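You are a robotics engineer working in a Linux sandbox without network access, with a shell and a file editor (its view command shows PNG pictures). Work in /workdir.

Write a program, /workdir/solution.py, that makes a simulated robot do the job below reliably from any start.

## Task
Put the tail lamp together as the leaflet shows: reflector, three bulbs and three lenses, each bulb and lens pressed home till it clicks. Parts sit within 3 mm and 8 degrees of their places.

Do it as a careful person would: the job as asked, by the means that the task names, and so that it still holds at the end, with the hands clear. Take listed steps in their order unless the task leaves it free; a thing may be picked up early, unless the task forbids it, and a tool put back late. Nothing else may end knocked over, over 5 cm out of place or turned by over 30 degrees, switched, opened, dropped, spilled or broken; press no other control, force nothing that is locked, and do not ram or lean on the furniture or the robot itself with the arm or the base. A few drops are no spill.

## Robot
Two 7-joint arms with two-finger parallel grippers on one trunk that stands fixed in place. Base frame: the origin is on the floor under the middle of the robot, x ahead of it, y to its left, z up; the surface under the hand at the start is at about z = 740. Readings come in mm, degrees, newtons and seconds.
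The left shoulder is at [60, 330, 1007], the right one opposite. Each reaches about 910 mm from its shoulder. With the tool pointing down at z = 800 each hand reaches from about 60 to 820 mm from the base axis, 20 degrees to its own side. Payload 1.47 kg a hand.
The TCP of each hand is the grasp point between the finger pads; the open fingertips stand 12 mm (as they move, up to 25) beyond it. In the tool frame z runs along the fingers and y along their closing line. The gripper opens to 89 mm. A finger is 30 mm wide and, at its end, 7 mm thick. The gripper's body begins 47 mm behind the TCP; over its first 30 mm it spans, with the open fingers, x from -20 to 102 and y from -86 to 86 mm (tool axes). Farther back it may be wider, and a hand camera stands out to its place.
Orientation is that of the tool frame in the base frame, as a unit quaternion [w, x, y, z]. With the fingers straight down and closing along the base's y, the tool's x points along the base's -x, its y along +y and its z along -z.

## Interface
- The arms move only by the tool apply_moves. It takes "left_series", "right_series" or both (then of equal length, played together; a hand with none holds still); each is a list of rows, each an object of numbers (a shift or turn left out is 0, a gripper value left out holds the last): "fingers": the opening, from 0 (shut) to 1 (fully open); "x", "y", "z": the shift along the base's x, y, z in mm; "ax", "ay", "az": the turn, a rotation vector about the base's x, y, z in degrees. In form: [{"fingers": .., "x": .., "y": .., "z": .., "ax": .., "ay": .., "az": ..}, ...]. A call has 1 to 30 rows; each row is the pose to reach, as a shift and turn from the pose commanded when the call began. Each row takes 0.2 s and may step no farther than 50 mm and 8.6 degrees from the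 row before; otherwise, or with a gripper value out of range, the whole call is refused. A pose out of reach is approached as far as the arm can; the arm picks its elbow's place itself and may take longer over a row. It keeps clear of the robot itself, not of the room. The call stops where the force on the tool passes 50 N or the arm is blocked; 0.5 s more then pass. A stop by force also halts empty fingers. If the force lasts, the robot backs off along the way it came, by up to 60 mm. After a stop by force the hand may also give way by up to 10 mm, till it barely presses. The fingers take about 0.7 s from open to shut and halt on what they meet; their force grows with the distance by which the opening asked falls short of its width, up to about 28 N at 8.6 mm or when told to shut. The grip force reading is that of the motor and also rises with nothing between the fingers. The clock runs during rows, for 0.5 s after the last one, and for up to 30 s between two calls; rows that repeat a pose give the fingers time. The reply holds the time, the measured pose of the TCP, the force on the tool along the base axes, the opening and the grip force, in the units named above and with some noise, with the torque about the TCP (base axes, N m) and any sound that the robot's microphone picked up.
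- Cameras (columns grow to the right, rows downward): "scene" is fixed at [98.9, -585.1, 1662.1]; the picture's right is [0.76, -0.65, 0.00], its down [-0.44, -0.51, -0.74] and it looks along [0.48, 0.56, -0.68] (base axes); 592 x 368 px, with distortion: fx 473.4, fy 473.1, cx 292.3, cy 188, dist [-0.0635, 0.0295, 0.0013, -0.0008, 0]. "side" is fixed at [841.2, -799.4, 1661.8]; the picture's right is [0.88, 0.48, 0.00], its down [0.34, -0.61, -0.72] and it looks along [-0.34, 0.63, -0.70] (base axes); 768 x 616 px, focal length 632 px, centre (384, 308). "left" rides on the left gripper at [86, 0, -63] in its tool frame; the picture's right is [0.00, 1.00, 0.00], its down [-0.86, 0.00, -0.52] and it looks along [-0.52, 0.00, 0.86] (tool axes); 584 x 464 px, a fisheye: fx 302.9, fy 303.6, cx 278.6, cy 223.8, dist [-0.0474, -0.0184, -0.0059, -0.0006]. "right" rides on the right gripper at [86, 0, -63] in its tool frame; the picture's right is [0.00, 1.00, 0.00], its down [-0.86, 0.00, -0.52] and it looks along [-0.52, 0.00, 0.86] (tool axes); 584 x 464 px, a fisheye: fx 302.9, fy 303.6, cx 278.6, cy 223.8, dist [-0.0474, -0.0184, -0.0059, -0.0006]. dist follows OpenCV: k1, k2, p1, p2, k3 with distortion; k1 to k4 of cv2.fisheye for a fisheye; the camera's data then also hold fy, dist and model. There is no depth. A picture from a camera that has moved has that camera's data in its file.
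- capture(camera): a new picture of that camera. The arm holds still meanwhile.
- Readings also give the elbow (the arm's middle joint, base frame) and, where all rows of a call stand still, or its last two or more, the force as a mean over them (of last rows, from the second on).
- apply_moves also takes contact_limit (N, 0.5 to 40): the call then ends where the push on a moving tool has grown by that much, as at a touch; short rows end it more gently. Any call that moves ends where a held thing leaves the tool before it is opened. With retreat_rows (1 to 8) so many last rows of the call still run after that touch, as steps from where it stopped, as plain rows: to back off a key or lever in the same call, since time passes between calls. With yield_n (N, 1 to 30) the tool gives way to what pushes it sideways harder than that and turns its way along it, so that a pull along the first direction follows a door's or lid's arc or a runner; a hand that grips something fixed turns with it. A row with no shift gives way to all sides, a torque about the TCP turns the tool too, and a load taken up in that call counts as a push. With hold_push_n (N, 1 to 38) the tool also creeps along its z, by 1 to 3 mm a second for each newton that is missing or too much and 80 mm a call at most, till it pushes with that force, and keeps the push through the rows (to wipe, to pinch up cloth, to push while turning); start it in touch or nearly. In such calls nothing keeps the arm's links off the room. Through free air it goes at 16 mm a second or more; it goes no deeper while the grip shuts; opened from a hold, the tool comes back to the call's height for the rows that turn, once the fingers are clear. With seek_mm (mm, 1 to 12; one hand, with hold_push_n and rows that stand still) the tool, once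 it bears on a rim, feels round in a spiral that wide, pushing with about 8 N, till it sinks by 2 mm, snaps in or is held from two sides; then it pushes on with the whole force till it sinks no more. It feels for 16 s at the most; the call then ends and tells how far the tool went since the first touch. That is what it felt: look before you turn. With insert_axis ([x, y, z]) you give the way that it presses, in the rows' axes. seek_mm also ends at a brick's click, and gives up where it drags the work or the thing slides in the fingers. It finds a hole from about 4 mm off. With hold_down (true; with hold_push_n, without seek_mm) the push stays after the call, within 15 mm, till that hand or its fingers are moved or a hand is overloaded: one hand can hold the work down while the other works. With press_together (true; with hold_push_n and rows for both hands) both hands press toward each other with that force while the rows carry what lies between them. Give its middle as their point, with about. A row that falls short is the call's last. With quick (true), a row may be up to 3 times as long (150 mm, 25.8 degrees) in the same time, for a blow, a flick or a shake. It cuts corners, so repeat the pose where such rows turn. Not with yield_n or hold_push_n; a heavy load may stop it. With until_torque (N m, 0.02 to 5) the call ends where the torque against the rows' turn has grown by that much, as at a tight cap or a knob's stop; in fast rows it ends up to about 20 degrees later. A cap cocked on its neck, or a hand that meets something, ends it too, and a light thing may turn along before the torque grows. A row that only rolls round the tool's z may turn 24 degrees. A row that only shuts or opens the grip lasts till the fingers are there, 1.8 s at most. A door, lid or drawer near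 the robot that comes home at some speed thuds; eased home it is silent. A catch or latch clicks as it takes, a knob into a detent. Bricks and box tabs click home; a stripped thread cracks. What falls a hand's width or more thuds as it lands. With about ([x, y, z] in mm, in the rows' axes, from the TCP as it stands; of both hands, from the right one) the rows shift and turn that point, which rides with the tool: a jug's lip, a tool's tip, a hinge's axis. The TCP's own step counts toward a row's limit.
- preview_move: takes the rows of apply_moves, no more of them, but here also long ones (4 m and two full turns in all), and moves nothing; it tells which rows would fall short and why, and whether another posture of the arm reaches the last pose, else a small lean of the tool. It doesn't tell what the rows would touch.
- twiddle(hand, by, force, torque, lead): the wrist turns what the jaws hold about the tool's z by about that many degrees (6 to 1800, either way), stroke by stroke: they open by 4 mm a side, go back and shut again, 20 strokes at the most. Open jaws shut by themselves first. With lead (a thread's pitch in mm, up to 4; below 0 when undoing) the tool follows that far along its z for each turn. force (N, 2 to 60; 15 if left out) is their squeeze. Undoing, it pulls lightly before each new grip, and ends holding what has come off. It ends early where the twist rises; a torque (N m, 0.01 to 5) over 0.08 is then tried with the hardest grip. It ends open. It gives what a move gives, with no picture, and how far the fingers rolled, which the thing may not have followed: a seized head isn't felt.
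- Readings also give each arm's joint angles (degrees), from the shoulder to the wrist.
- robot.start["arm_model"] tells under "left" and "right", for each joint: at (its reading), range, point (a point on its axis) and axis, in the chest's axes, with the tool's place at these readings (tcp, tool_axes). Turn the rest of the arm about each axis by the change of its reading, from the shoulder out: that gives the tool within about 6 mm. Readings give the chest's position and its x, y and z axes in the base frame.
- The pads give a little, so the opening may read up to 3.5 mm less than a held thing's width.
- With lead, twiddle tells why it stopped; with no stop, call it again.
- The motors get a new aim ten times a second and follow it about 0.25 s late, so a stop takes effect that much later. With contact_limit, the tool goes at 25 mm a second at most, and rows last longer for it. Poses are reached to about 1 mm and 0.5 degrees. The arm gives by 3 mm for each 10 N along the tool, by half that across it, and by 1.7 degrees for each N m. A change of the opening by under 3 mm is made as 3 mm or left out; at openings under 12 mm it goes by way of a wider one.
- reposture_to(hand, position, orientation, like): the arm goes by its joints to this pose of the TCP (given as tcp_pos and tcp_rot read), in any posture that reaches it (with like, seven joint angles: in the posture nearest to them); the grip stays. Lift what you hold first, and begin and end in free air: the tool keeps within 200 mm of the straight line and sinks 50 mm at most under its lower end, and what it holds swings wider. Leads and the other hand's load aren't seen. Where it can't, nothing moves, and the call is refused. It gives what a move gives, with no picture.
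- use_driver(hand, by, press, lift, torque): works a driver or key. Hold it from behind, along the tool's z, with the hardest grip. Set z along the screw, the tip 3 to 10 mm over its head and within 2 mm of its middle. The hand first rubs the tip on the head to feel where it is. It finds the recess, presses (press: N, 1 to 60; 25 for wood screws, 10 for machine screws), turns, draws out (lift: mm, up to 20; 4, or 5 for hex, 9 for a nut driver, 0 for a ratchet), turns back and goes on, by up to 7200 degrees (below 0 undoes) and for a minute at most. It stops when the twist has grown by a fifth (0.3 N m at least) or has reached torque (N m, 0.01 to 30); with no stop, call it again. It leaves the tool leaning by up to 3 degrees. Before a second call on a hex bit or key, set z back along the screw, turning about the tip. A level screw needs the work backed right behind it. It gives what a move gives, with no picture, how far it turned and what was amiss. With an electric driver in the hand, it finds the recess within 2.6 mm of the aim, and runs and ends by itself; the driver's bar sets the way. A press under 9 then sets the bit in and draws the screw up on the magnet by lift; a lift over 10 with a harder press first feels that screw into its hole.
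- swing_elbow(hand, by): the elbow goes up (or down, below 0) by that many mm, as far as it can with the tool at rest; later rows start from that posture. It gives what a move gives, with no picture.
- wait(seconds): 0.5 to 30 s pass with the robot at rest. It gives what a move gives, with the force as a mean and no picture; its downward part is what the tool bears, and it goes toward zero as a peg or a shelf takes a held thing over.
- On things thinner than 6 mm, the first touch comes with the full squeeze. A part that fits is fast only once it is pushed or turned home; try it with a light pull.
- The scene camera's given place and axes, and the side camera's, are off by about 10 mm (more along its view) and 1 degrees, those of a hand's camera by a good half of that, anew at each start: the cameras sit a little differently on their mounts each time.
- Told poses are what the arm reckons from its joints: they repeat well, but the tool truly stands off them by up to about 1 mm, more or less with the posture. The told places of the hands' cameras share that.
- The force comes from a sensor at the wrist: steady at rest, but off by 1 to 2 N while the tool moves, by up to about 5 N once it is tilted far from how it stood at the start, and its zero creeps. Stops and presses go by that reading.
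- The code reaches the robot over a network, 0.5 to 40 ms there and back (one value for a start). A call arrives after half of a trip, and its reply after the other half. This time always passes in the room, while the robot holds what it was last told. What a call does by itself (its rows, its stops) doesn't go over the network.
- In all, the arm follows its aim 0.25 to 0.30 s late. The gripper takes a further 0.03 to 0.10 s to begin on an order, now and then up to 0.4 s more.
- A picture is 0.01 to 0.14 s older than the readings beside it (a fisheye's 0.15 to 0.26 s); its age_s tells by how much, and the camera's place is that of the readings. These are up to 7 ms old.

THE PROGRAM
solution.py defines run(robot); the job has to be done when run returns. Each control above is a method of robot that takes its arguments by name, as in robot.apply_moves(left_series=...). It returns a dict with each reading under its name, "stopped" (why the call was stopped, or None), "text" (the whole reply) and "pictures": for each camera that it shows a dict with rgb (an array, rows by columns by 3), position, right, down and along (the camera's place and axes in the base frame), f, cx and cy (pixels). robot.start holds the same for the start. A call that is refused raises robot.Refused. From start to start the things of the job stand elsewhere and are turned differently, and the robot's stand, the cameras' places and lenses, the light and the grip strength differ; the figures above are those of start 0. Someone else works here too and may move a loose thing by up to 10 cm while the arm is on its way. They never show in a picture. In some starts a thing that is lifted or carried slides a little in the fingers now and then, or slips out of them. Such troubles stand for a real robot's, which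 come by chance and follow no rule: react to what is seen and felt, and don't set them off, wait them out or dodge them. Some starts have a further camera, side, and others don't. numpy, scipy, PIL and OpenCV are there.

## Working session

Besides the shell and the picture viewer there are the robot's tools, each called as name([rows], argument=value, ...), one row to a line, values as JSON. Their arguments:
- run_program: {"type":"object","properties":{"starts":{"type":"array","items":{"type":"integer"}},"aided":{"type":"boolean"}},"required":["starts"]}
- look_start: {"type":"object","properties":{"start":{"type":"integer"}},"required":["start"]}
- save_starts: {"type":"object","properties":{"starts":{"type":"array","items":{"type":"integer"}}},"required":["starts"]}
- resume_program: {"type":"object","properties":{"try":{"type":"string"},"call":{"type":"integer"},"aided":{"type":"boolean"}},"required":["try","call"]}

Start 0 reads:
clock: 0.0
left_tcp_pos: [436.7, 151.2, 1046.2]
left_tcp_rot: [-0.001, 0.001, 1.0, 0.0]
left_force: [0.0, 0.0, 0.0]
left_moment: [0.0, 0.0, 0.0]
left_width: 88.8
left_grip_force: 0.1
left_joint angles: [82.8, -19.8, -49.3, 116.1, -15.2, 77.7, -141.5]
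left_elbow: [91.1, 401.0, 1294.1]
right_tcp_pos: [350.6, -605.5, 1105.1]
right_tcp_rot: [0.0, 0.0, 1.0, 0.0]
right_force: [0.0, 0.0, 0.0]
right_moment: [0.0, 0.0, 0.0]
right_width: 88.8
right_grip_force: 0.1
right_joint angles: [-40.8, -14.6, -2.2, 109.5, -0.6, 85.1, 137.1]
right_elbow: [41.0, -316.2, 1303.9]
chest position: [-0.1, -0.1, 1007.1]
chest axes: [[1.0, -0.0004, 0.0], [0.0004, 1.0, 0.0], [0.0, 0.0, 1.0]]
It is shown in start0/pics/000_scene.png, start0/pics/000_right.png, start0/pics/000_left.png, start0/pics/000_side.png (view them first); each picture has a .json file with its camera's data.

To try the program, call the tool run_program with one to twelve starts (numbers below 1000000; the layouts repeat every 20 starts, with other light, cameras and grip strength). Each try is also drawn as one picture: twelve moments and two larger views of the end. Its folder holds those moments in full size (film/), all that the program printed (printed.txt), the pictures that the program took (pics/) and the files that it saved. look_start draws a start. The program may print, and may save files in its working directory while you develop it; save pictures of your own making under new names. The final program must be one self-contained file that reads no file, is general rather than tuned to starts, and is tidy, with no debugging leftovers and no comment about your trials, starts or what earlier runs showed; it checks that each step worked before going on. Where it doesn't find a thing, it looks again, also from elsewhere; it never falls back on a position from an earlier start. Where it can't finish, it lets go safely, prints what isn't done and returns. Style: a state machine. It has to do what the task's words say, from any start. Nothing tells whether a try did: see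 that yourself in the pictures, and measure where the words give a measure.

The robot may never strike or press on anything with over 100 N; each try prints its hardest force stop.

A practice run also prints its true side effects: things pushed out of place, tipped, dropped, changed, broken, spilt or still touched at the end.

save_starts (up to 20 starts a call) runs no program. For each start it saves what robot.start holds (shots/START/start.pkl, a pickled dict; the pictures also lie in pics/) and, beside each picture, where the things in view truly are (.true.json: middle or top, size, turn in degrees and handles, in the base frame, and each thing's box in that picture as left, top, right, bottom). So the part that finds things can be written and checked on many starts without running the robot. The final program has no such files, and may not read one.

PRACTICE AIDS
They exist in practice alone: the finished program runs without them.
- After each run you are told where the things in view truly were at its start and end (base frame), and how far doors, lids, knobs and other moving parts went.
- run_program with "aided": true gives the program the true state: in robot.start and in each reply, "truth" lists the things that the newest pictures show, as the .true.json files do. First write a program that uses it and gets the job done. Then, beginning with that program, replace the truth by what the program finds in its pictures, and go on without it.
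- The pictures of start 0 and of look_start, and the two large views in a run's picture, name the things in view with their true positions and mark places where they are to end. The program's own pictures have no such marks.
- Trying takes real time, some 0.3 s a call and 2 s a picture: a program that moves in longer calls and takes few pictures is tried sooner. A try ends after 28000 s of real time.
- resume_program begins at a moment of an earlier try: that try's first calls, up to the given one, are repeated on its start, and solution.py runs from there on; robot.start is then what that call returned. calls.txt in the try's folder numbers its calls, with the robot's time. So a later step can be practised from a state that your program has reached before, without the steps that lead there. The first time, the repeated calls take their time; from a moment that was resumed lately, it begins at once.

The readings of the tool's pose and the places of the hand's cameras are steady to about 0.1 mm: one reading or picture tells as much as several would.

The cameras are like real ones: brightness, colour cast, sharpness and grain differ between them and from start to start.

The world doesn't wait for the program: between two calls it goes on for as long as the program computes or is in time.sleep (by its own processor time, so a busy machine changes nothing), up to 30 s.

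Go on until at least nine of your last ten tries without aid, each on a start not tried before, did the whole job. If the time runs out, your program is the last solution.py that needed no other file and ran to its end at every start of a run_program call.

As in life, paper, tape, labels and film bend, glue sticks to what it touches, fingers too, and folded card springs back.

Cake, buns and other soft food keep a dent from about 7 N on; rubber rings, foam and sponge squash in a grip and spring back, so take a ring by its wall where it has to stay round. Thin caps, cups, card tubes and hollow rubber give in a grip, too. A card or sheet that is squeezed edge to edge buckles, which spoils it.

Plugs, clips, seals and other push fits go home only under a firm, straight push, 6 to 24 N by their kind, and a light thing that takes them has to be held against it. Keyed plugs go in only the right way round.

```bash
cd /workdir && ls -laR . | head -60 && cat start0/pics/*.json && python3 -V && nproc && free -g
```

```text
.:
total 16
drwxr-xr-x  4 agent agent 4096 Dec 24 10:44 .
drwxr-xr-x 22 root  root  4096 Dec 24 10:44 ..
drwxr-xr-x  2 agent agent 4096 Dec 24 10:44 pics
drwxr-xr-x  3 agent agent 4096 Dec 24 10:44 start0

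./pics:
total 8
drwxr-xr-x 2 agent agent 4096 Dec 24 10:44 .
drwxr-xr-x 4 agent agent 4096 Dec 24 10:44 ..

./start0:
total 12
drwxr-xr-x 3 agent agent 4096 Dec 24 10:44 .
drwxr-xr-x 4 agent agent 4096 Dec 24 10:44 ..
drwxr-xr-x 2 agent agent 4096 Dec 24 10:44 pics

./start0/pics:
total 1564
drwxr-xr-x 2 agent agent   4096 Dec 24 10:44 .
drwxr-xr-x 3 agent agent   4096 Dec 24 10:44 ..
-rw-r--r-- 1 agent agent    272 Jan  1  1970 000_left.json
-rw-r--r-- 1 agent agent 336300 Jan  1  1970 000_left.png
-rw-r--r-- 1 agent agent    269 Jan  1  1970 000_right.json
-rw-r--r-- 1 agent agent 341102 Jan  1  1970 000_right.png
-rw-r--r-- 1 agent agent    274 Jan  1  1970 000_scene.json
-rw-r--r-- 1 agent agent 314846 Jan  1  1970 000_scene.png
-rw-r--r-- 1 agent agent    195 Jan  1  1970 000_side.json
-rw-r--r-- 1 agent agent 577403 Jan  1  1970 000_side.png
{"position": [350.4, 151.2, 1110.6], "right": [0.0006, 1.0, 0.0006], "down": [0.8565, -0.0009, 0.5162], "along": [0.5162, 0.0002, -0.8565], "f": 302.9, "cx": 278.6, "cy": 223.8, "fy": 303.6, "dist": [-0.0474, -0.0184, -0.0059, -0.0006], "model": "fisheye", "age_s": 0.199}{"position": [265.9, -604.8, 1168.0], "right": [-0.0007, 1.0, 0.0], "down": [0.8553, 0.0007, 0.5183], "along": [0.5183, 0.0005, -0.8553], "f": 302.9, "cx": 278.6, "cy": 223.8, "fy": 303.6, "dist": [-0.0474, -0.0184, -0.0059, -0.0006], "model": "fisheye", "age_s": 0.18}{"position": [98.9, -585.1, 1662.1], "right": [0.7557, -0.6549, 0.0], "down": [-0.4436, -0.5118, -0.7357], "along": [0.4819, 0.556, -0.6773], "f": 473.4, "cx": 292.3, "cy": 188.0, "fy": 473.1, "dist": [-0.0635, 0.0295, 0.0013, -0.0008, 0], "model": "radial", "age_s": 0.098}{"position": [841.2, -799.4, 1661.8], "right": [0.8774, 0.4797, 0.0], "down": [0.3353, -0.6133, -0.7151], "along": [-0.3431, 0.6275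, -0.699], "f": 631.6, "cx": 384.0, "cy": 308.0, "age_s": 0.072}Python 3.13.15
2
               total        used        free      shared  buff/cache   available
Mem:               3           0           3           0           0           3
Swap:              0           0           0
```

View /workdir/start0/pics/000_scene.png

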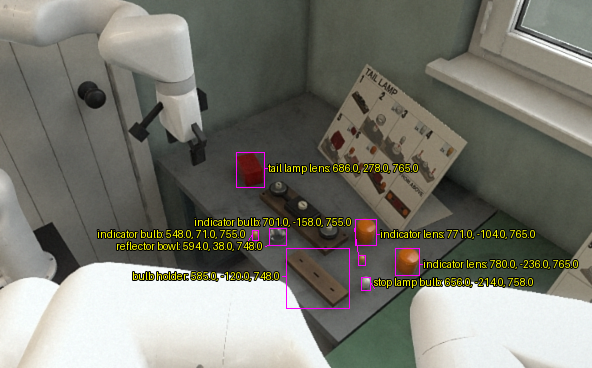

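View /workdir/start0/pics/000_left.png

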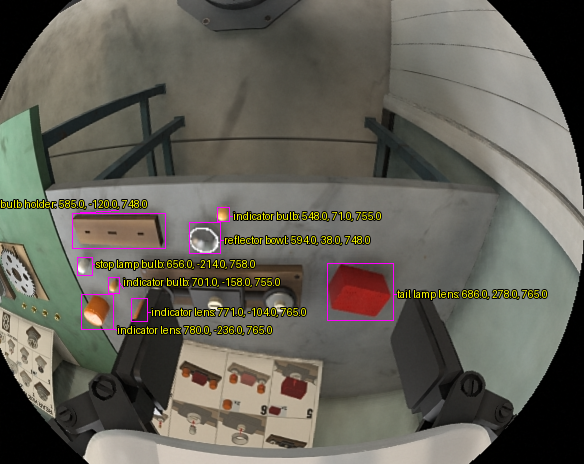

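View /workdir/start0/pics/000_right.png

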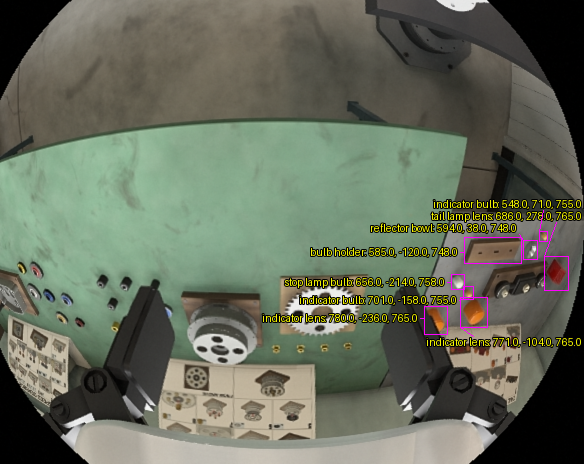

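View /workdir/start0/pics/000_side.png

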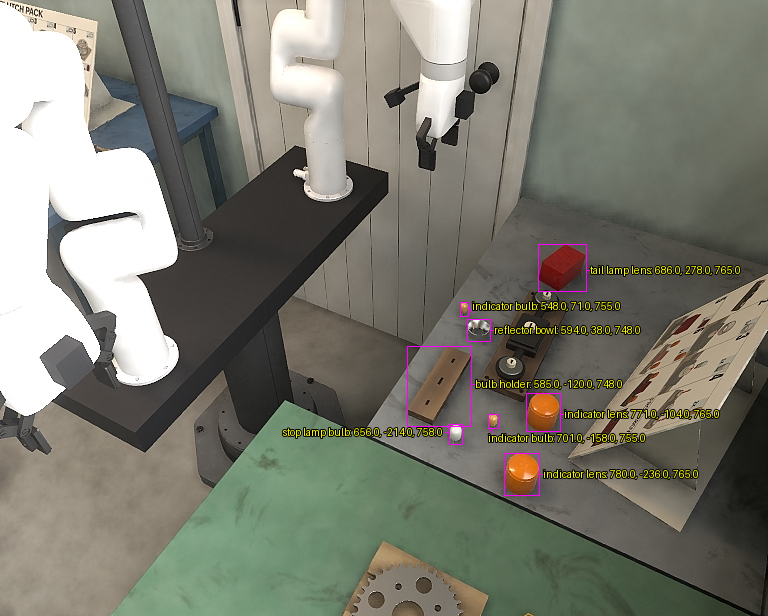

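save_starts(starts=[0,1,2,3,4,5,6,7,8,9,10,11,12,13,14,15,16,17,18,19])

```text
shots/0: start.pkl, pics/000_scene.true.json, pics/000_right.true.json, pics/000_left.true.json, pics/000_side.true.json
shots/1: start.pkl, pics/000_scene.true.json, pics/000_right.true.json, pics/000_left.true.json, pics/000_side.true.json
shots/2: start.pkl, pics/000_scene.true.json, pics/000_right.true.json, pics/000_left.true.json, pics/000_side.true.json
shots/3: start.pkl, pics/000_scene.true.json, pics/000_right.true.json, pics/000_left.true.json, pics/000_side.true.json
shots/4: start.pkl, pics/000_scene.true.json, pics/000_right.true.json, pics/000_left.true.json, pics/000_side.true.json
shots/5: start.pkl, pics/000_scene.true.json, pics/000_right.true.json, pics/000_left.true.json, pics/000_side.true.json
shots/6: start.pkl, pics/000_scene.true.json, pics/000_right.true.json, pics/000_left.true.json, pics/000_side.true.json
shots/7: start.pkl, pics/000_scene.true.json, pics/000_right.true.json, pics/000_left.true.json, pics/000_side.true.json
shots/8: start.pkl, pics/000_scene.true.json, pics/000_right.true.json, pics/000_left.true.json, pics/000_side.true.json
shots/9: start.pkl, pics/000_scene.true.json, pics/000_right.true.json, pics/000_left.true.json, pics/000_side.true.json
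shots/10: start.pkl, pics/000_scene.true.json, pics/000_right.true.json, pics/000_left.true.json, pics/000_side.true.json
shots/11: start.pkl, pics/000_scene.true.json, pics/000_right.true.json, pics/000_left.true.json, pics/000_side.true.json
shots/12: start.pkl, pics/000_scene.true.json, pics/000_right.true.json, pics/000_left.true.json, pics/000_side.true.json
shots/13: start.pkl, pics/000_scene.true.json, pics/000_right.true.json, pics/000_left.true.json, pics/000_side.true.json
shots/14: start.pkl, pics/000_scene.true.json, pics/000_right.true.json, pics/000_left.true.json, pics/000_side.true.json
shots/15: start.pkl, pics/000_scene.true.json, pics/000_right.true.json, pics/000_left.true.json, pics/000_side.true.json
shots/16: start.pkl, pics/000_scene.true.json, pics/000_right.true.json, pics/000_left.true.json, pics/000_side.true.json
shots/17: start.pkl, pics/000_scene.true.json, pics/000_right.true.json, pics/000_left.true.json, pics/000_side.true.json
shots/18: start.pkl, pics/000_scene.true.json, pics/000_right.true.json, pics/000_left.true.json, pics/000_side.true.json
shots/19: start.pkl, pics/000_scene.true.json, pics/000_right.true.json, pics/000_left.true.json, pics/000_side.true.json
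```

```bash
cd /workdir && ls shots/0 shots/0/pics && cat shots/0/pics/000_left.true.json && python3 -c "
import pickle
d=pickle.load(open('shots/0/start.pkl','rb'))
for k,v in d.items():
    if k=='pictures':
        for c,p in v.items(): print(c,{a:(b if a!='rgb' else b.shape) for a,b in p.items()})
    else: print(k,':',v)
"; pip list 2>/dev/null
```

```text
shots/0:
pics
start.pkl

shots/0/pics:
000_left.json
000_left.png
000_left.true.json
000_right.json
000_right.png
000_right.true.json
000_scene.json
000_scene.png
000_scene.true.json
000_side.json
000_side.png
000_side.true.json
{"time_s": 0.0, "things": [{"name": "reflector bowl", "centre": [594.0, 38.0, 748.0], "size": [44.0, 44.0, 16.0], "yaw": -175.0, "tilt": 0, "foot_top_z": [740.0, 756.0], "box": [189, 222, 220, 253]}, {"name": "stop lamp bulb", "centre": [656.0, -214.0, 758.0], "size": [20.0, 20.0, 37.0], "yaw": 91.0, "tilt": 0, "foot_top_z": [740.0, 777.0], "box": [77, 257, 92, 275]}, {"name": "tail lamp lens", "centre": [686.0, 278.0, 765.0], "size": [86.0, 54.0, 50.0], "yaw": 72.0, "tilt": 0, "foot_top_z": [740.0, 790.0], "box": [327, 263, 393, 320]}, {"name": "indicator bulb", "centre": [548.0, 71.0, 755.0], "size": [15.0, 15.0, 31.0], "yaw": 94.0, "tilt": 0, "foot_top_z": [740.0, 771.0], "box": [217, 207, 229, 221]}, {"name": "indicator bulb", "centre": [701.0, -158.0, 755.0], "size": [15.0, 15.0, 31.0], "yaw": 4.0, "tilt": 0, "foot_top_z": [740.0, 771.0], "box": [108, 277, 119, 293]}, {"name": "indicator lens", "centre": [771.0, -104.0, 765.0], "size": [50.0, 50.0, 50.0], "yaw": 17.0, "tilt": 0, "foot_top_z": [740.0, 790.0], "box": [131, 298, 147, 321]}, {"name": "indicator lens", "centre": [780.0, -236.0, 765.0], "size": [50.0, 50.0, 50.0], "yaw": 130.0, "tilt": 0, "foot_top_z": [740.0, 790.0], "box":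 [81, 294, 113, 329]}, {"name": "bulb holder", "centre": [585.0, -120.0, 748.0], "size": [170.0, 50.0, 16.0], "yaw": -90.0, "tilt": 0, "foot_top_z": [740.0, 756.0], "box": [72, 213, 165, 248]}]}stopped : None
text : clock: 0.0
left_tcp_pos: [436.7, 151.2, 1046.2]
left_tcp_rot: [-0.001, 0.001, 1.0, 0.0]
left_force: [0.0, 0.0, 0.0]
left_moment: [0.0, 0.0, 0.0]
left_width: 88.8
left_grip_force: 0.1
left_joint angles: [82.8, -19.8, -49.3, 116.1, -15.2, 77.7, -141.5]
left_elbow: [91.1, 401.0, 1294.1]
right_tcp_pos: [350.6, -605.5, 1105.1]
right_tcp_rot: [0.0, 0.0, 1.0, 0.0]
right_force: [0.0, 0.0, 0.0]
right_moment: [0.0, 0.0, 0.0]
right_width: 88.8
right_grip_force: 0.1
right_joint angles: [-40.8, -14.6, -2.2, 109.5, -0.6, 85.1, 137.1]
right_elbow: [41.0, -316.2, 1303.9]
chest position: [-0.1, -0.1, 1007.1]
chest axes: [[1.0, -0.0004, 0.0], [0.0004, 1.0, 0.0], [0.0, 0.0, 1.0]]
clock : 0.0
left_tcp_pos : [436.7, 151.2, 1046.2]
left_tcp_rot : [-0.001, 0.001, 1.0, 0.0]
left_force : [0.0, 0.0, 0.0]
left_moment : [0.0, 0.0, 0.0]
left_width : 88.8
left_grip_force : 0.1
left_joint angles : [82.8, -19.8, -49.3, 116.1, -15.2, 77.7, -141.5]
left_elbow : [91.1, 401.0, 1294.1]
right_tcp_pos : [350.6, -605.5, 1105.1]
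right_tcp_rot : [0.0, 0.0, 1.0, 0.0]
right_force : [0.0, 0.0, 0.0]
right_moment : [0.0, 0.0, 0.0]
right_width : 88.8
right_grip_force : 0.1
right_joint angles : [-40.8, -14.6, -2.2, 109.5, -0.6, 85.1, 137.1]
right_elbow : [41.0, -316.2, 1303.9]
chest position : [-0.1, -0.1, 1007.1]
chest axes : [[1.0, -0.0004, 0.0], [0.0004, 1.0, 0.0], [0.0, 0.0, 1.0]]
scene {'position': array([  98.9, -585.1, 1662.1]), 'right': array([ 0.7557, -0.6549,  0.    ]), 'down': array([-0.4436, -0.5118, -0.7357]), 'along': array([ 0.4819,  0.556 , -0.6773]), 'f': 473.4, 'cx': 292.3, 'cy': 188.0, 'fy': 473.1, 'dist': array([-0.0635,  0.0295,  0.0013, -0.0008,  0.    ]), 'model': 'radial', 'age_s': 0.098, 'rgb': (368, 592, 3)}
right {'position': array([ 265.9, -604.8, 1168. ]), 'right': array([-7.e-04,  1.e+00,  0.e+00]), 'down': array([8.553e-01, 7.000e-04, 5.183e-01]), 'along': array([ 5.183e-01,  5.000e-04, -8.553e-01]), 'f': 302.9, 'cx': 278.6, 'cy': 223.8, 'fy': 303.6, 'dist': array([-0.0474, -0.0184, -0.0059, -0.0006]), 'model': 'fisheye', 'age_s': 0.18, 'rgb': (464, 584, 3)}
left {'position': array([ 350.4,  151.2, 1110.6]), 'right': array([6.e-04, 1.e+00, 6.e-04]), 'down': array([ 0.8565, -0.0009,  0.5162]), 'along': array([ 5.162e-01,  2.000e-04, -8.565e-01]), 'f': 302.9, 'cx': 278.6, 'cy': 223.8, 'fy': 303.6, 'dist': array([-0.0474, -0.0184, -0.0059, -0.0006]), 'model': 'fisheye', 'age_s': 0.199, 'rgb': (464, 584, 3)}
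side {'position': array([ 841.2, -799.4, 1661.8]), 'right': array([0.8774, 0.4797, 0.    ]), 'down': array([ 0.3353, -0.6133, -0.7151]), 'along': array([-0.3431,  0.6275, -0.699 ]), 'f': 631.6, 'cx': 384.0, 'cy': 308.0, 'age_s': 0.072, 'rgb': (616, 768, 3)}
arm_model : {'left': {'at': [82.82, -19.81, -49.3, 116.13, -15.21, 77.66, -141.45], 'range': [[-175.0, 175.0], [-116.0, 118.0], [-175.0, 175.0], [-3.0, 181.0], [-175.0, 175.0], [-95.0, 178.0], [-175.0, 175.0]], 'point': [[60.0, 330.0, 0.0], [60.0, 330.0, 0.0], [47.6, 428.5, 275.7], [91.1, 401.5, 287.3], [377.7, 198.6, 286.3], [377.7, 198.6, 286.3], [436.9, 151.3, 189.1]], 'axis': [[0.0, 0.0, -1.0], [0.9922, 0.125, 0.0], [0.0423, -0.3362, -0.9408], [0.5578, 0.7892, -0.2569], [-0.7628, 0.6095, 0.2161], [0.6241, 0.7814, -0.0008], [0.0023, -0.0008, 1.0]], 'slides': [False, False, False, False, False, False, False], 'tcp': [436.5, 151.4, 39.3], 'tool_axes': [[-1.0, 0.0011, 0.0023], [0.0011, 1.0, 0.0008], [-0.0023, 0.0008, -1.0]]}, 'right': {'at': [-40.83, -14.65, -2.2, 109.5, -0.55, 85.15, 137.08], 'range': [[-175.0, 175.0], [-116.0, 118.0], [-175.0, 175.0], [-3.0, 181.0], [-175.0, 175.0], [-95.0, 178.0], [-175.0, 175.0]], 'point': [[60.0, -330.0, 0.0], [60.0, -330.0, 0.0], [3.9, -281.6, 283.5], [41.0, -316.3, 296.7], [295.3, -553.7, 344.9], [295.3, -553.7, 344.9], [350.9, -605.4, 247.9]], 'axis': [[0.0, 0.0, 1.0], [0.6538, 0.7566, 0.0], [-0.1913, 0.1653, 0.9675], [0.6814, 0.7318, 0.0097], [0.7298, -0.6784, -0.0848], [0.6809, 0.7324, 0.0001], [-0.0001, 0.0002, -1.0]], 'slides': [False, False, False, False, False, False, False], 'tcp': [350.9, -605.4, 98.1], 'tool_axes': [[-1.0, -0.0002, 0.0001], [-0.0002, 1.0, 0.0002], [-0.0001, 0.0002, -1.0]]}}
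```

```bash
cd /workdir && cat > dev_list.py <<'E'
import pickle,json,glob,numpy as np
for s in range(20):
    d=pickle.load(open(f'shots/{s}/start.pkl','rb'))
    print('== start',s,'L',d['left_tcp_pos'],d['left_tcp_rot'],'R',d['right_tcp_pos'],d['right_tcp_rot'],list(d['pictures']), d['chest position'], d['arm_model']['left']['point'][0])
    seen={}
    for f in glob.glob(f'shots/{s}/pics/*.true.json'):
        for t in json.load(open(f))['things']:
            seen[(t['name'],tuple(t['centre']))]=t
    for k in sorted(seen):
        t=seen[k]; print('   ',t['name'].ljust(16),t['centre'],t['size'],t['yaw'],t['tilt'],t['foot_top_z'], {a:b for a,b in t.items() if a not in('name','centre','size','yaw','tilt','foot_top_z','box')})
E
python3 dev_list.py; python3 -c "
import cv2,scipy,numpy;print(cv2.__version__,scipy.__version__,numpy.__version__)
import matplotlib"
```

```text
== start 0 L [436.7, 151.2, 1046.2] [-0.001, 0.001, 1.0, 0.0] R [350.6, -605.5, 1105.1] [0.0, 0.0, 1.0, 0.0] ['scene', 'right', 'left', 'side'] [-0.1, -0.1, 1007.1] [60.0, 330.0, 0.0]
    bulb holder      [585.0, -120.0, 748.0] [170.0, 50.0, 16.0] -90.0 0 [740.0, 756.0] {}
    indicator bulb   [548.0, 71.0, 755.0] [15.0, 15.0, 31.0] 94.0 0 [740.0, 771.0] {}
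    indicator bulb   [701.0, -158.0, 755.0] [15.0, 15.0, 31.0] 4.0 0 [740.0, 771.0] {}
    indicator lens   [771.0, -104.0, 765.0] [50.0, 50.0, 50.0] 17.0 0 [740.0, 790.0] {}
    indicator lens   [780.0, -236.0, 765.0] [50.0, 50.0, 50.0] 130.0 0 [740.0, 790.0] {}
    reflector bowl   [594.0, 38.0, 748.0] [44.0, 44.0, 16.0] -175.0 0 [740.0, 756.0] {}
    stop lamp bulb   [656.0, -214.0, 758.0] [20.0, 20.0, 37.0] 91.0 0 [740.0, 777.0] {}
    tail lamp lens   [686.0, 278.0, 765.0] [86.0, 54.0, 50.0] 72.0 0 [740.0, 790.0] {}
== start 1 L [408.1, 218.3, 1102.0] [0.0, 0.0, 1.0, 0.0] R [473.0, -639.7, 1035.4] [0.0, 0.001, 1.0, 0.0] ['scene', 'right', 'left', 'side'] [-0.1, 0.0, 1006.9] [60.0, 330.0, 0.0]
    bright drive sprocket [720.0, -515.0, 757.0] [146.0, 146.0, 6.0] -90.0 0 [754.0, 760.0] {}
    distance tube    [660.0, -855.0, 762.0] [18.0, 18.0, 45.0] -90.0 0 [740.0, 785.0] {}
    indicator bulb   [745.0, -148.0, 755.0] [15.0, 15.0, 31.0] 140.0 0 [740.0, 771.0] {}
    indicator bulb   [769.0, 42.0, 755.0] [15.0, 15.0, 31.0] -30.0 0 [740.0, 771.0] {}
    indicator lens   [567.0, 141.0, 765.0] [50.0, 50.0, 50.0] -65.0 0 [740.0, 790.0] {}
    indicator lens   [686.0, -218.0, 765.0] [50.0, 50.0, 50.0] -108.0 0 [740.0, 790.0] {}
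    reflector bowl   [587.0, 57.0, 748.0] [44.0, 44.0, 16.0] -99.0 0 [740.0, 756.0] {}
    sprocket board   [720.0, -515.0, 747.0] [170.0, 170.0, 14.0] -90.0 0 [740.0, 754.0] {}
    stop lamp bulb   [675.0, -155.0, 758.0] [20.0, 20.0, 37.0] 92.0 0 [740.0, 777.0] {}
    tail lamp lens   [611.0, 248.0, 765.0] [86.0, 54.0, 50.0] 153.0 0 [740.0, 790.0] {}
== start 2 L [439.0, 319.2, 1025.0] [0.0, 0.001, 1.0, 0.0] R [402.2, -537.4, 1048.1] [0.0, 0.0, 1.0, 0.0] ['scene', 'right', 'left', 'side'] [0.2, -0.1, 1007.1] [60.0, 330.0, 0.0]
    bright drive sprocket [720.0, -515.0, 757.0] [146.0, 146.0, 6.0] -90.0 0 [754.0, 760.0] {}
    indicator bulb   [538.0, -145.0, 755.0] [15.0, 15.0, 31.0] -156.0 0 [740.0, 771.0] {}
    indicator bulb   [640.0, -138.0, 755.0] [15.0, 15.0, 31.0] -159.0 0 [740.0, 771.0] {}
    indicator lens   [568.0, 133.0, 765.0] [50.0, 50.0, 50.0] -126.0 0 [740.0, 790.0] {}
    indicator lens   [752.0, -177.0, 765.0] [50.0, 50.0, 50.0] -48.0 0 [740.0, 790.0] {}
    reflector bowl   [711.0, 257.0, 748.0] [44.0, 44.0, 16.0] 87.0 0 [740.0, 756.0] {}
    sprocket board   [720.0, -515.0, 747.0] [170.0, 170.0, 14.0] -90.0 0 [740.0, 754.0] {}
    stop lamp bulb   [773.0, -60.0, 758.0] [20.0, 20.0, 37.0] 178.0 0 [740.0, 777.0] {}
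    tail lamp lens   [636.0, 359.0, 765.0] [86.0, 54.0, 50.0] -69.0 0 [740.0, 790.0] {}
== start 3 L [389.8, 508.5, 1084.7] [0.0, -0.001, 1.0, 0.001] R [389.8, 37.4, 1095.7] [0.0, 0.0, 1.0, 0.0] ['scene', 'right', 'left', 'side'] [-0.1, -0.1, 1007.3] [60.0, 330.0, 0.0]
    bulb holder      [569.0, 258.0, 748.0] [170.0, 50.0, 16.0] -45.0 0 [740.0, 756.0] {}
    indicator bulb   [406.0, 394.0, 755.0] [15.0, 15.0, 31.0] 152.0 0 [740.0, 771.0] {}
    indicator bulb   [662.0, 453.0, 755.0] [15.0, 15.0, 31.0] 82.0 0 [740.0, 771.0] {}
    indicator lens   [671.0, 305.0, 765.0] [50.0, 50.0, 50.0] -84.0 0 [740.0, 790.0] {}
    indicator lens   [815.0, 434.0, 765.0] [50.0, 50.0, 50.0] 133.0 0 [740.0, 790.0] {}
    lamp leaflet     [654.0, 707.0, 873.0] [420.0, 193.0, 265.0] -37.0 0 [740.0, 1005.0] {}
    reflector bowl   [339.0, 554.0, 748.0] [44.0, 44.0, 16.0] -17.0 0 [740.0, 756.0] {}
    stop lamp bulb   [435.0, 427.0, 758.0] [20.0, 20.0, 37.0] 50.0 0 [740.0, 777.0] {}
    tail lamp lens   [248.0, 710.0, 765.0] [86.0, 54.0, 50.0] -28.0 0 [740.0, 790.0] {}
== start 4 L [428.0, 176.1, 1022.9] [0.0, 0.001, 1.0, 0.0] R [458.0, -220.5, 1009.8] [0.0, 0.001, 1.0, 0.001] ['scene', 'right', 'left', 'side'] [-0.0, 0.0, 1007.1] [60.0, 330.0, 0.0]
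    bulb holder      [585.0, -170.0, 748.0] [170.0, 50.0, 16.0] -90.0 0 [740.0, 756.0] {}
    indicator bulb   [533.0, -100.0, 755.0] [15.0, 15.0, 31.0] 177.0 0 [740.0, 771.0] {}
    indicator bulb   [541.0, 28.0, 755.0] [15.0, 15.0, 31.0] 117.0 0 [740.0, 771.0] {}
    indicator lens   [662.0, -312.0, 765.0] [50.0, 50.0, 50.0] 144.0 0 [740.0, 790.0] {}
    indicator lens   [693.0, -208.0, 765.0] [50.0, 50.0, 50.0] 126.0 0 [740.0, 790.0] {}
    reflector bowl   [734.0, 260.0, 748.0] [44.0, 44.0, 16.0] 88.0 0 [740.0, 756.0] {}
    stop lamp bulb   [611.0, -21.0, 758.0] [20.0, 20.0, 37.0] -151.0 0 [740.0, 777.0] {}
    tail lamp lens   [585.0, 141.0, 765.0] [86.0, 54.0, 50.0] -106.0 0 [740.0, 790.0] {}
== start 5 L [430.8, 169.3, 1011.2] [0.0, 0.0, 1.0, 0.0] R [456.4, -660.5, 1030.1] [0.0, 0.001, 1.0, 0.0] ['scene', 'right', 'left', 'side'] [-0.1, 0.2, 1007.1] [60.0, 330.0, 0.0]
    bright drive sprocket [720.0, -515.0, 757.0] [146.0, 146.0, 6.0] -90.0 0 [754.0, 760.0] {}
    bulb holder      [585.0, -120.0, 748.0] [170.0, 50.0, 16.0] -90.0 0 [740.0, 756.0] {}
    distance tube    [660.0, -855.0, 762.0] [18.0, 18.0, 45.0] -90.0 0 [740.0, 785.0] {}
    indicator bulb   [740.0, -216.0, 755.0] [15.0, 15.0, 31.0] 178.0 0 [740.0, 771.0] {}
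    indicator bulb   [797.0, -89.0, 755.0] [15.0, 15.0, 31.0] -155.0 0 [740.0, 771.0] {}
    indicator lens   [608.0, 64.0, 765.0] [50.0, 50.0, 50.0] -86.0 0 [740.0, 790.0] {}
    indicator lens   [679.0, -194.0, 765.0] [50.0, 50.0, 50.0] -163.0 0 [740.0, 790.0] {}
    reflector bowl   [693.0, 270.0, 748.0] [44.0, 44.0, 16.0] 151.0 0 [740.0, 756.0] {}
    sprocket board   [720.0, -515.0, 747.0] [170.0, 170.0, 14.0] -90.0 0 [740.0, 754.0] {}
    stop lamp bulb   [600.0, 8.0, 758.0] [20.0, 20.0, 37.0] -51.0 0 [740.0, 777.0] {}
    tail lamp lens   [606.0, 280.0, 765.0] [86.0, 54.0, 50.0] 88.0 0 [740.0, 790.0] {}
== start 6 L [418.7, 197.2, 1047.3] [0.0, 0.0, 1.0, 0.0] R [442.4, -134.8, 1027.7] [-0.001, 0.0, 1.0, 0.0] ['scene', 'right', 'left', 'side'] [0.0, 0.1, 1007.0] [60.0, 330.0, 0.0]
    bulb holder      [585.0, -120.0, 748.0] [170.0, 50.0, 16.0] -90.0 0 [740.0, 756.0] {}
    indicator bulb   [548.0, -16.0, 755.0] [15.0, 15.0, 31.0] -109.0 0 [740.0, 771.0] {}
    indicator bulb   [659.0, -153.0, 755.0] [15.0, 15.0, 31.0] 20.0 0 [740.0, 771.0] {}
    indicator lens   [730.0, -168.0, 765.0] [50.0, 50.0, 50.0] 10.0 0 [740.0, 790.0] {}
    indicator lens   [767.0, -45.0, 765.0] [50.0, 50.0, 50.0] -28.0 0 [740.0, 790.0] {}
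    reflector bowl   [592.0, 116.0, 748.0] [44.0, 44.0, 16.0] -53.0 0 [740.0, 756.0] {}
    stop lamp bulb   [660.0, -197.0, 758.0] [20.0, 20.0, 37.0] 62.0 0 [740.0, 777.0] {}
    tail lamp lens   [707.0, 308.0, 765.0] [86.0, 54.0, 50.0] 59.0 0 [740.0, 790.0] {}
== start 7 L [460.1, 262.1, 1013.2] [0.0, -0.001, 1.0, 0.0] R [382.2, -84.9, 1100.9] [0.0, 0.0, 1.0, 0.0] ['scene', 'right', 'left', 'side'] [-0.1, 0.1, 1006.9] [60.0, 330.0, 0.0]
    bulb holder      [585.0, -170.0, 748.0] [170.0, 50.0, 16.0] -90.0 0 [740.0, 756.0] {}
    indicator bulb   [586.0, -54.0, 755.0] [15.0, 15.0, 31.0] -150.0 0 [740.0, 771.0] {}
    indicator bulb   [633.0, -70.0, 755.0] [15.0, 15.0, 31.0] -138.0 0 [740.0, 771.0] {}
    indicator lens   [607.0, 13.0, 765.0] [50.0, 50.0, 50.0] 61.0 0 [740.0, 790.0] {}
    indicator lens   [841.0, -273.0, 765.0] [50.0, 50.0, 50.0] 44.0 0 [740.0, 790.0] {}
    reflector bowl   [710.0, 292.0, 748.0] [44.0, 44.0, 16.0] 18.0 0 [740.0, 756.0] {}
    stop lamp bulb   [600.0, -285.0, 758.0] [20.0, 20.0, 37.0] 5.0 0 [740.0, 777.0] {}
    tail lamp lens   [607.0, 276.0, 765.0] [86.0, 54.0, 50.0] -134.0 0 [740.0, 790.0] {}
== start 8 L [367.6, 135.4, 1097.7] [0.0, 0.001, 1.0, 0.0] R [446.9, -118.4, 1014.5] [0.0, 0.0, 1.0, 0.0] ['scene', 'right', 'left', 'side'] [-0.2, -0.1, 1007.0] [60.0, 330.0, 0.0]
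    bulb holder      [585.0, -120.0, 748.0] [170.0, 50.0, 16.0] -90.0 0 [740.0, 756.0] {}
    indicator bulb   [750.0, -239.0, 755.0] [15.0, 15.0, 31.0] 3.0 0 [740.0, 771.0] {}
    indicator bulb   [764.0, -91.0, 755.0] [15.0, 15.0, 31.0] -124.0 0 [740.0, 771.0] {}
    indicator lens   [602.0, -263.0, 765.0] [50.0, 50.0, 50.0] -15.0 0 [740.0, 790.0] {}
    indicator lens   [721.0, -176.0, 765.0] [50.0, 50.0, 50.0] 8.0 0 [740.0, 790.0] {}
    reflector bowl   [771.0, 274.0, 748.0] [44.0, 44.0, 16.0] 161.0 0 [740.0, 756.0] {}
    stop lamp bulb   [594.0, 65.0, 758.0] [20.0, 20.0, 37.0] 132.0 0 [740.0, 777.0] {}
    tail lamp lens   [664.0, 276.0, 765.0] [86.0, 54.0, 50.0] 135.0 0 [740.0, 790.0] {}
== start 9 L [424.4, 352.3, 1010.5] [0.0, 0.0, 1.0, 0.0] R [505.9, -81.2, 1049.0] [0.0, 0.0, 1.0, -0.001] ['scene', 'right', 'left', 'side'] [0.1, -0.0, 1007.1] [60.0, 330.0, 0.0]
    bulb holder      [585.0, -70.0, 748.0] [170.0, 50.0, 16.0] -90.0 0 [740.0, 756.0] {}
    indicator bulb   [567.0, 91.0, 755.0] [15.0, 15.0, 31.0] 33.0 0 [740.0, 771.0] {}
    indicator bulb   [653.0, -117.0, 755.0] [15.0, 15.0, 31.0] -144.0 0 [740.0, 771.0] {}
    indicator lens   [584.0, 195.0, 765.0] [50.0, 50.0, 50.0] -84.0 0 [740.0, 790.0] {}
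    indicator lens   [774.0, 226.0, 765.0] [50.0, 50.0, 50.0] 149.0 0 [740.0, 790.0] {}
    reflector bowl   [752.0, 344.0, 748.0] [44.0, 44.0, 16.0] 158.0 0 [740.0, 756.0] {}
    stop lamp bulb   [581.0, 325.0, 758.0] [20.0, 20.0, 37.0] 171.0 0 [740.0, 777.0] {}
    tail lamp lens   [609.0, 423.0, 765.0] [86.0, 54.0, 50.0] 31.0 0 [740.0, 790.0] {}
== start 10 L [405.4, 224.4, 1088.2] [0.001, 0.0, 1.0, 0.0] R [449.4, -668.6, 1047.9] [0.0, 0.0, 1.0, 0.0] ['scene', 'right', 'left', 'side'] [0.0, 0.2, 1007.0] [60.0, 330.0, 0.0]
    bright drive sprocket [720.0, -515.0, 757.0] [146.0, 146.0, 6.0] -90.0 0 [754.0, 760.0] {}
    distance tube    [660.0, -855.0, 762.0] [18.0, 18.0, 45.0] -90.0 0 [740.0, 785.0] {}
    indicator bulb   [701.0, 233.0, 755.0] [15.0, 15.0, 31.0] 112.0 0 [740.0, 771.0] {}
    indicator bulb   [746.0, -188.0, 755.0] [15.0, 15.0, 31.0] 39.0 0 [740.0, 771.0] {}
    indicator lens   [686.0, -166.0, 765.0] [50.0, 50.0, 50.0] 17.0 0 [740.0, 790.0] {}
    indicator lens   [778.0, -20.0, 765.0] [50.0, 50.0, 50.0] 106.0 0 [740.0, 790.0] {}
    reflector bowl   [635.0, 297.0, 748.0] [44.0, 44.0, 16.0] -14.0 0 [740.0, 756.0] {}
    sprocket board   [720.0, -515.0, 747.0] [170.0, 170.0, 14.0] -90.0 0 [740.0, 754.0] {}
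    stop lamp bulb   [524.0, -218.0, 758.0] [20.0, 20.0, 37.0] -163.0 0 [740.0, 777.0] {}
    tail lamp lens   [579.0, 123.0, 765.0] [86.0, 54.0, 50.0] -161.0 0 [740.0, 790.0] {}
== start 11 L [402.1, 229.1, 1062.9] [0.0, 0.0, 1.0, 0.0] R [486.4, -82.7, 1047.0] [0.0, 0.0, 1.0, 0.0] ['scene', 'right', 'left', 'side'] [0.2, -0.1, 1007.0] [60.0, 330.0, 0.0]
    bulb holder      [585.0, -120.0, 748.0] [170.0, 50.0, 16.0] -90.0 0 [740.0, 756.0] {}
    indicator bulb   [590.0, 58.0, 755.0] [15.0, 15.0, 31.0] -159.0 0 [740.0, 771.0] {}
    indicator bulb   [591.0, -241.0, 755.0] [15.0, 15.0, 31.0] -94.0 0 [740.0, 771.0] {}
    indicator lens   [689.0, -160.0, 765.0] [50.0, 50.0, 50.0] -18.0 0 [740.0, 790.0] {}
    indicator lens   [778.0, 80.0, 765.0] [50.0, 50.0, 50.0] 79.0 0 [740.0, 790.0] {}
    reflector bowl   [601.0, 270.0, 748.0] [44.0, 44.0, 16.0] 99.0 0 [740.0, 756.0] {}
    stop lamp bulb   [566.0, 102.0, 758.0] [20.0, 20.0, 37.0] 139.0 0 [740.0, 777.0] {}
    tail lamp lens   [706.0, 259.0, 765.0] [86.0, 54.0, 50.0] -109.0 0 [740.0, 790.0] {}
== start 12 L [380.5, 263.9, 1063.8] [0.001, 0.0, 1.0, 0.0] R [493.6, -610.3, 1007.2] [0.0, 0.0, 1.0, 0.0] ['scene', 'right', 'left', 'side'] [0.1, 0.0, 1006.9] [60.0, 330.0, 0.0]
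    bright drive sprocket [720.0, -515.0, 757.0] [146.0, 146.0, 6.0] -90.0 0 [754.0, 760.0] {}
    distance tube    [660.0, -855.0, 762.0] [18.0, 18.0, 45.0] -90.0 0 [740.0, 785.0] {}
    indicator bulb   [594.0, -247.0, 755.0] [15.0, 15.0, 31.0] -79.0 0 [740.0, 771.0] {}
    indicator bulb   [618.0, 144.0, 755.0] [15.0, 15.0, 31.0] 107.0 0 [740.0, 771.0] {}
    indicator lens   [576.0, 56.0, 765.0] [50.0, 50.0, 50.0] -101.0 0 [740.0, 790.0] {}
    indicator lens   [763.0, -131.0, 765.0] [50.0, 50.0, 50.0] 55.0 0 [740.0, 790.0] {}
    reflector bowl   [724.0, 262.0, 748.0] [44.0, 44.0, 16.0] -11.0 0 [740.0, 756.0] {}
    sprocket board   [720.0, -515.0, 747.0] [170.0, 170.0, 14.0] -90.0 0 [740.0, 754.0] {}
    stop lamp bulb   [692.0, -170.0, 758.0] [20.0, 20.0, 37.0] 32.0 0 [740.0, 777.0] {}
    tail lamp lens   [580.0, 276.0, 765.0] [86.0, 54.0, 50.0] -130.0 0 [740.0, 790.0] {}
== start 13 L [355.1, 534.5, 1108.4] [0.001, 0.0, 1.0, 0.0] R [462.5, 8.3, 1058.1] [0.0, -0.001, 1.0, 0.0] ['scene', 'right', 'left', 'side'] [0.1, -0.0, 1007.0] [60.0, 330.0, 0.0]
    bulb holder      [569.0, 258.0, 748.0] [170.0, 50.0, 16.0] -45.0 0 [740.0, 756.0] {}
    indicator bulb   [450.0, 358.0, 755.0] [15.0, 15.0, 31.0] -89.0 0 [740.0, 771.0] {}
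    indicator bulb   [656.0, 167.0, 755.0] [15.0, 15.0, 31.0] -135.0 0 [740.0, 771.0] {}
    indicator lens   [655.0, 459.0, 765.0] [50.0, 50.0, 50.0] -42.0 0 [740.0, 790.0] {}
    indicator lens   [751.0, 293.0, 765.0] [50.0, 50.0, 50.0] 27.0 0 [740.0, 790.0] {}
    reflector bowl   [410.0, 648.0, 748.0] [44.0, 44.0, 16.0] 112.0 0 [740.0, 756.0] {}
    stop lamp bulb   [562.0, 527.0, 758.0] [20.0, 20.0, 37.0] -38.0 0 [740.0, 777.0] {}
    tail lamp lens   [374.0, 450.0, 765.0] [86.0, 54.0, 50.0] 121.0 0 [740.0, 790.0] {}
== start 14 L [424.5, 184.3, 1069.1] [0.0, 0.001, 1.0, 0.0] R [450.0, -667.8, 1006.6] [0.0, 0.0, 1.0, 0.0] ['scene', 'right', 'left', 'side'] [0.1, 0.0, 1007.0] [60.0, 330.0, 0.0]
    bright drive sprocket [720.0, -515.0, 757.0] [146.0, 146.0, 6.0] -90.0 0 [754.0, 760.0] {}
    distance tube    [660.0, -855.0, 762.0] [18.0, 18.0, 45.0] -90.0 0 [740.0, 785.0] {}
    indicator bulb   [665.0, -158.0, 755.0] [15.0, 15.0, 31.0] 93.0 0 [740.0, 771.0] {}
    indicator bulb   [700.0, -232.0, 755.0] [15.0, 15.0, 31.0] -89.0 0 [740.0, 771.0] {}
    indicator lens   [759.0, -154.0, 765.0] [50.0, 50.0, 50.0] -112.0 0 [740.0, 790.0] {}
    indicator lens   [780.0, 48.0, 765.0] [50.0, 50.0, 50.0] 157.0 0 [740.0, 790.0] {}
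    reflector bowl   [608.0, 41.0, 748.0] [44.0, 44.0, 16.0] -115.0 0 [740.0, 756.0] {}
    sprocket board   [720.0, -515.0, 747.0] [170.0, 170.0, 14.0] -90.0 0 [740.0, 754.0] {}
    stop lamp bulb   [603.0, 272.0, 758.0] [20.0, 20.0, 37.0] 70.0 0 [740.0, 777.0] {}
    tail lamp lens   [585.0, 140.0, 765.0] [86.0, 54.0, 50.0] 139.0 0 [740.0, 790.0] {}
== start 15 L [461.7, 267.5, 1001.2] [0.0, 0.001, 1.0, 0.0] R [414.5, -205.7, 1088.4] [0.0, 0.001, 1.0, 0.0] ['scene', 'right', 'left', 'side'] [-0.1, 0.0, 1006.9] [60.0, 330.0, 0.0]
    bulb holder      [585.0, -170.0, 748.0] [170.0, 50.0, 16.0] -90.0 0 [740.0, 756.0] {}
    indicator bulb   [523.0, -290.0, 755.0] [15.0, 15.0, 31.0] 162.0 0 [740.0, 771.0] {}
    indicator bulb   [540.0, -36.0, 755.0] [15.0, 15.0, 31.0] -100.0 0 [740.0, 771.0] {}
    indicator lens   [744.0, -167.0, 765.0] [50.0, 50.0, 50.0] 24.0 0 [740.0, 790.0] {}
    indicator lens   [759.0, -261.0, 765.0] [50.0, 50.0, 50.0] -40.0 0 [740.0, 790.0] {}
    reflector bowl   [576.0, 300.0, 748.0] [44.0, 44.0, 16.0] -1.0 0 [740.0, 756.0] {}
    stop lamp bulb   [766.0, -26.0, 758.0] [20.0, 20.0, 37.0] -64.0 0 [740.0, 777.0] {}
    tail lamp lens   [591.0, 90.0, 765.0] [86.0, 54.0, 50.0] -84.0 0 [740.0, 790.0] {}
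== start 16 L [412.7, 209.4, 1077.3] [-0.001, 0.0, 1.0, 0.0] R [439.8, -144.1, 1041.7] [0.0, 0.0, 1.0, 0.0] ['scene', 'right', 'left', 'side'] [-0.1, -0.2, 1007.1] [60.0, 330.0, 0.0]
    bulb holder      [585.0, -120.0, 748.0] [170.0, 50.0, 16.0] -90.0 0 [740.0, 756.0] {}
    indicator bulb   [587.0, 95.0, 755.0] [15.0, 15.0, 31.0] -99.0 0 [740.0, 771.0] {}
    indicator bulb   [711.0, -99.0, 755.0] [15.0, 15.0, 31.0] -33.0 0 [740.0, 771.0] {}
    indicator lens   [726.0, -156.0, 765.0] [50.0, 50.0, 50.0] 71.0 0 [740.0, 790.0] {}
    indicator lens   [762.0, 34.0, 765.0] [50.0, 50.0, 50.0] 75.0 0 [740.0, 790.0] {}
    reflector bowl   [588.0, 250.0, 748.0] [44.0, 44.0, 16.0] -56.0 0 [740.0, 756.0] {}
    stop lamp bulb   [662.0, -117.0, 758.0] [20.0, 20.0, 37.0] 7.0 0 [740.0, 777.0] {}
    tail lamp lens   [693.0, 282.0, 765.0] [86.0, 54.0, 50.0] 51.0 0 [740.0, 790.0] {}
== start 17 L [422.5, 326.3, 1019.6] [0.0, -0.001, 1.0, 0.0] R [457.6, -69.6, 1047.8] [0.0, 0.0, 1.0, 0.0] ['scene', 'right', 'left', 'side'] [-0.1, -0.0, 1007.1] [60.0, 330.0, 0.0]
    bulb holder      [585.0, -120.0, 748.0] [170.0, 50.0, 16.0] -90.0 0 [740.0, 756.0] {}
4.12.0 1.16.1 2.3.5Traceback (most recent call last):
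  File "/workdir/dev_list.py", line 10, in <module>
    t=seen[k]; print('   ',t['name'].ljust(16),t['centre'],t['size'],t['yaw'],t['tilt'],t['foot_top_z'], {a:b for a,b in t.items() if a not in('name','centre','size','yaw','tilt','foot_top_z','box')})
                                                           ~^^^^^^^^
KeyError: 'size'
Traceback (most recent call last):
  File "<string>", line 3, in <module>
    import matplotlib
ModuleNotFoundError: No module named 'matplotlib'
```

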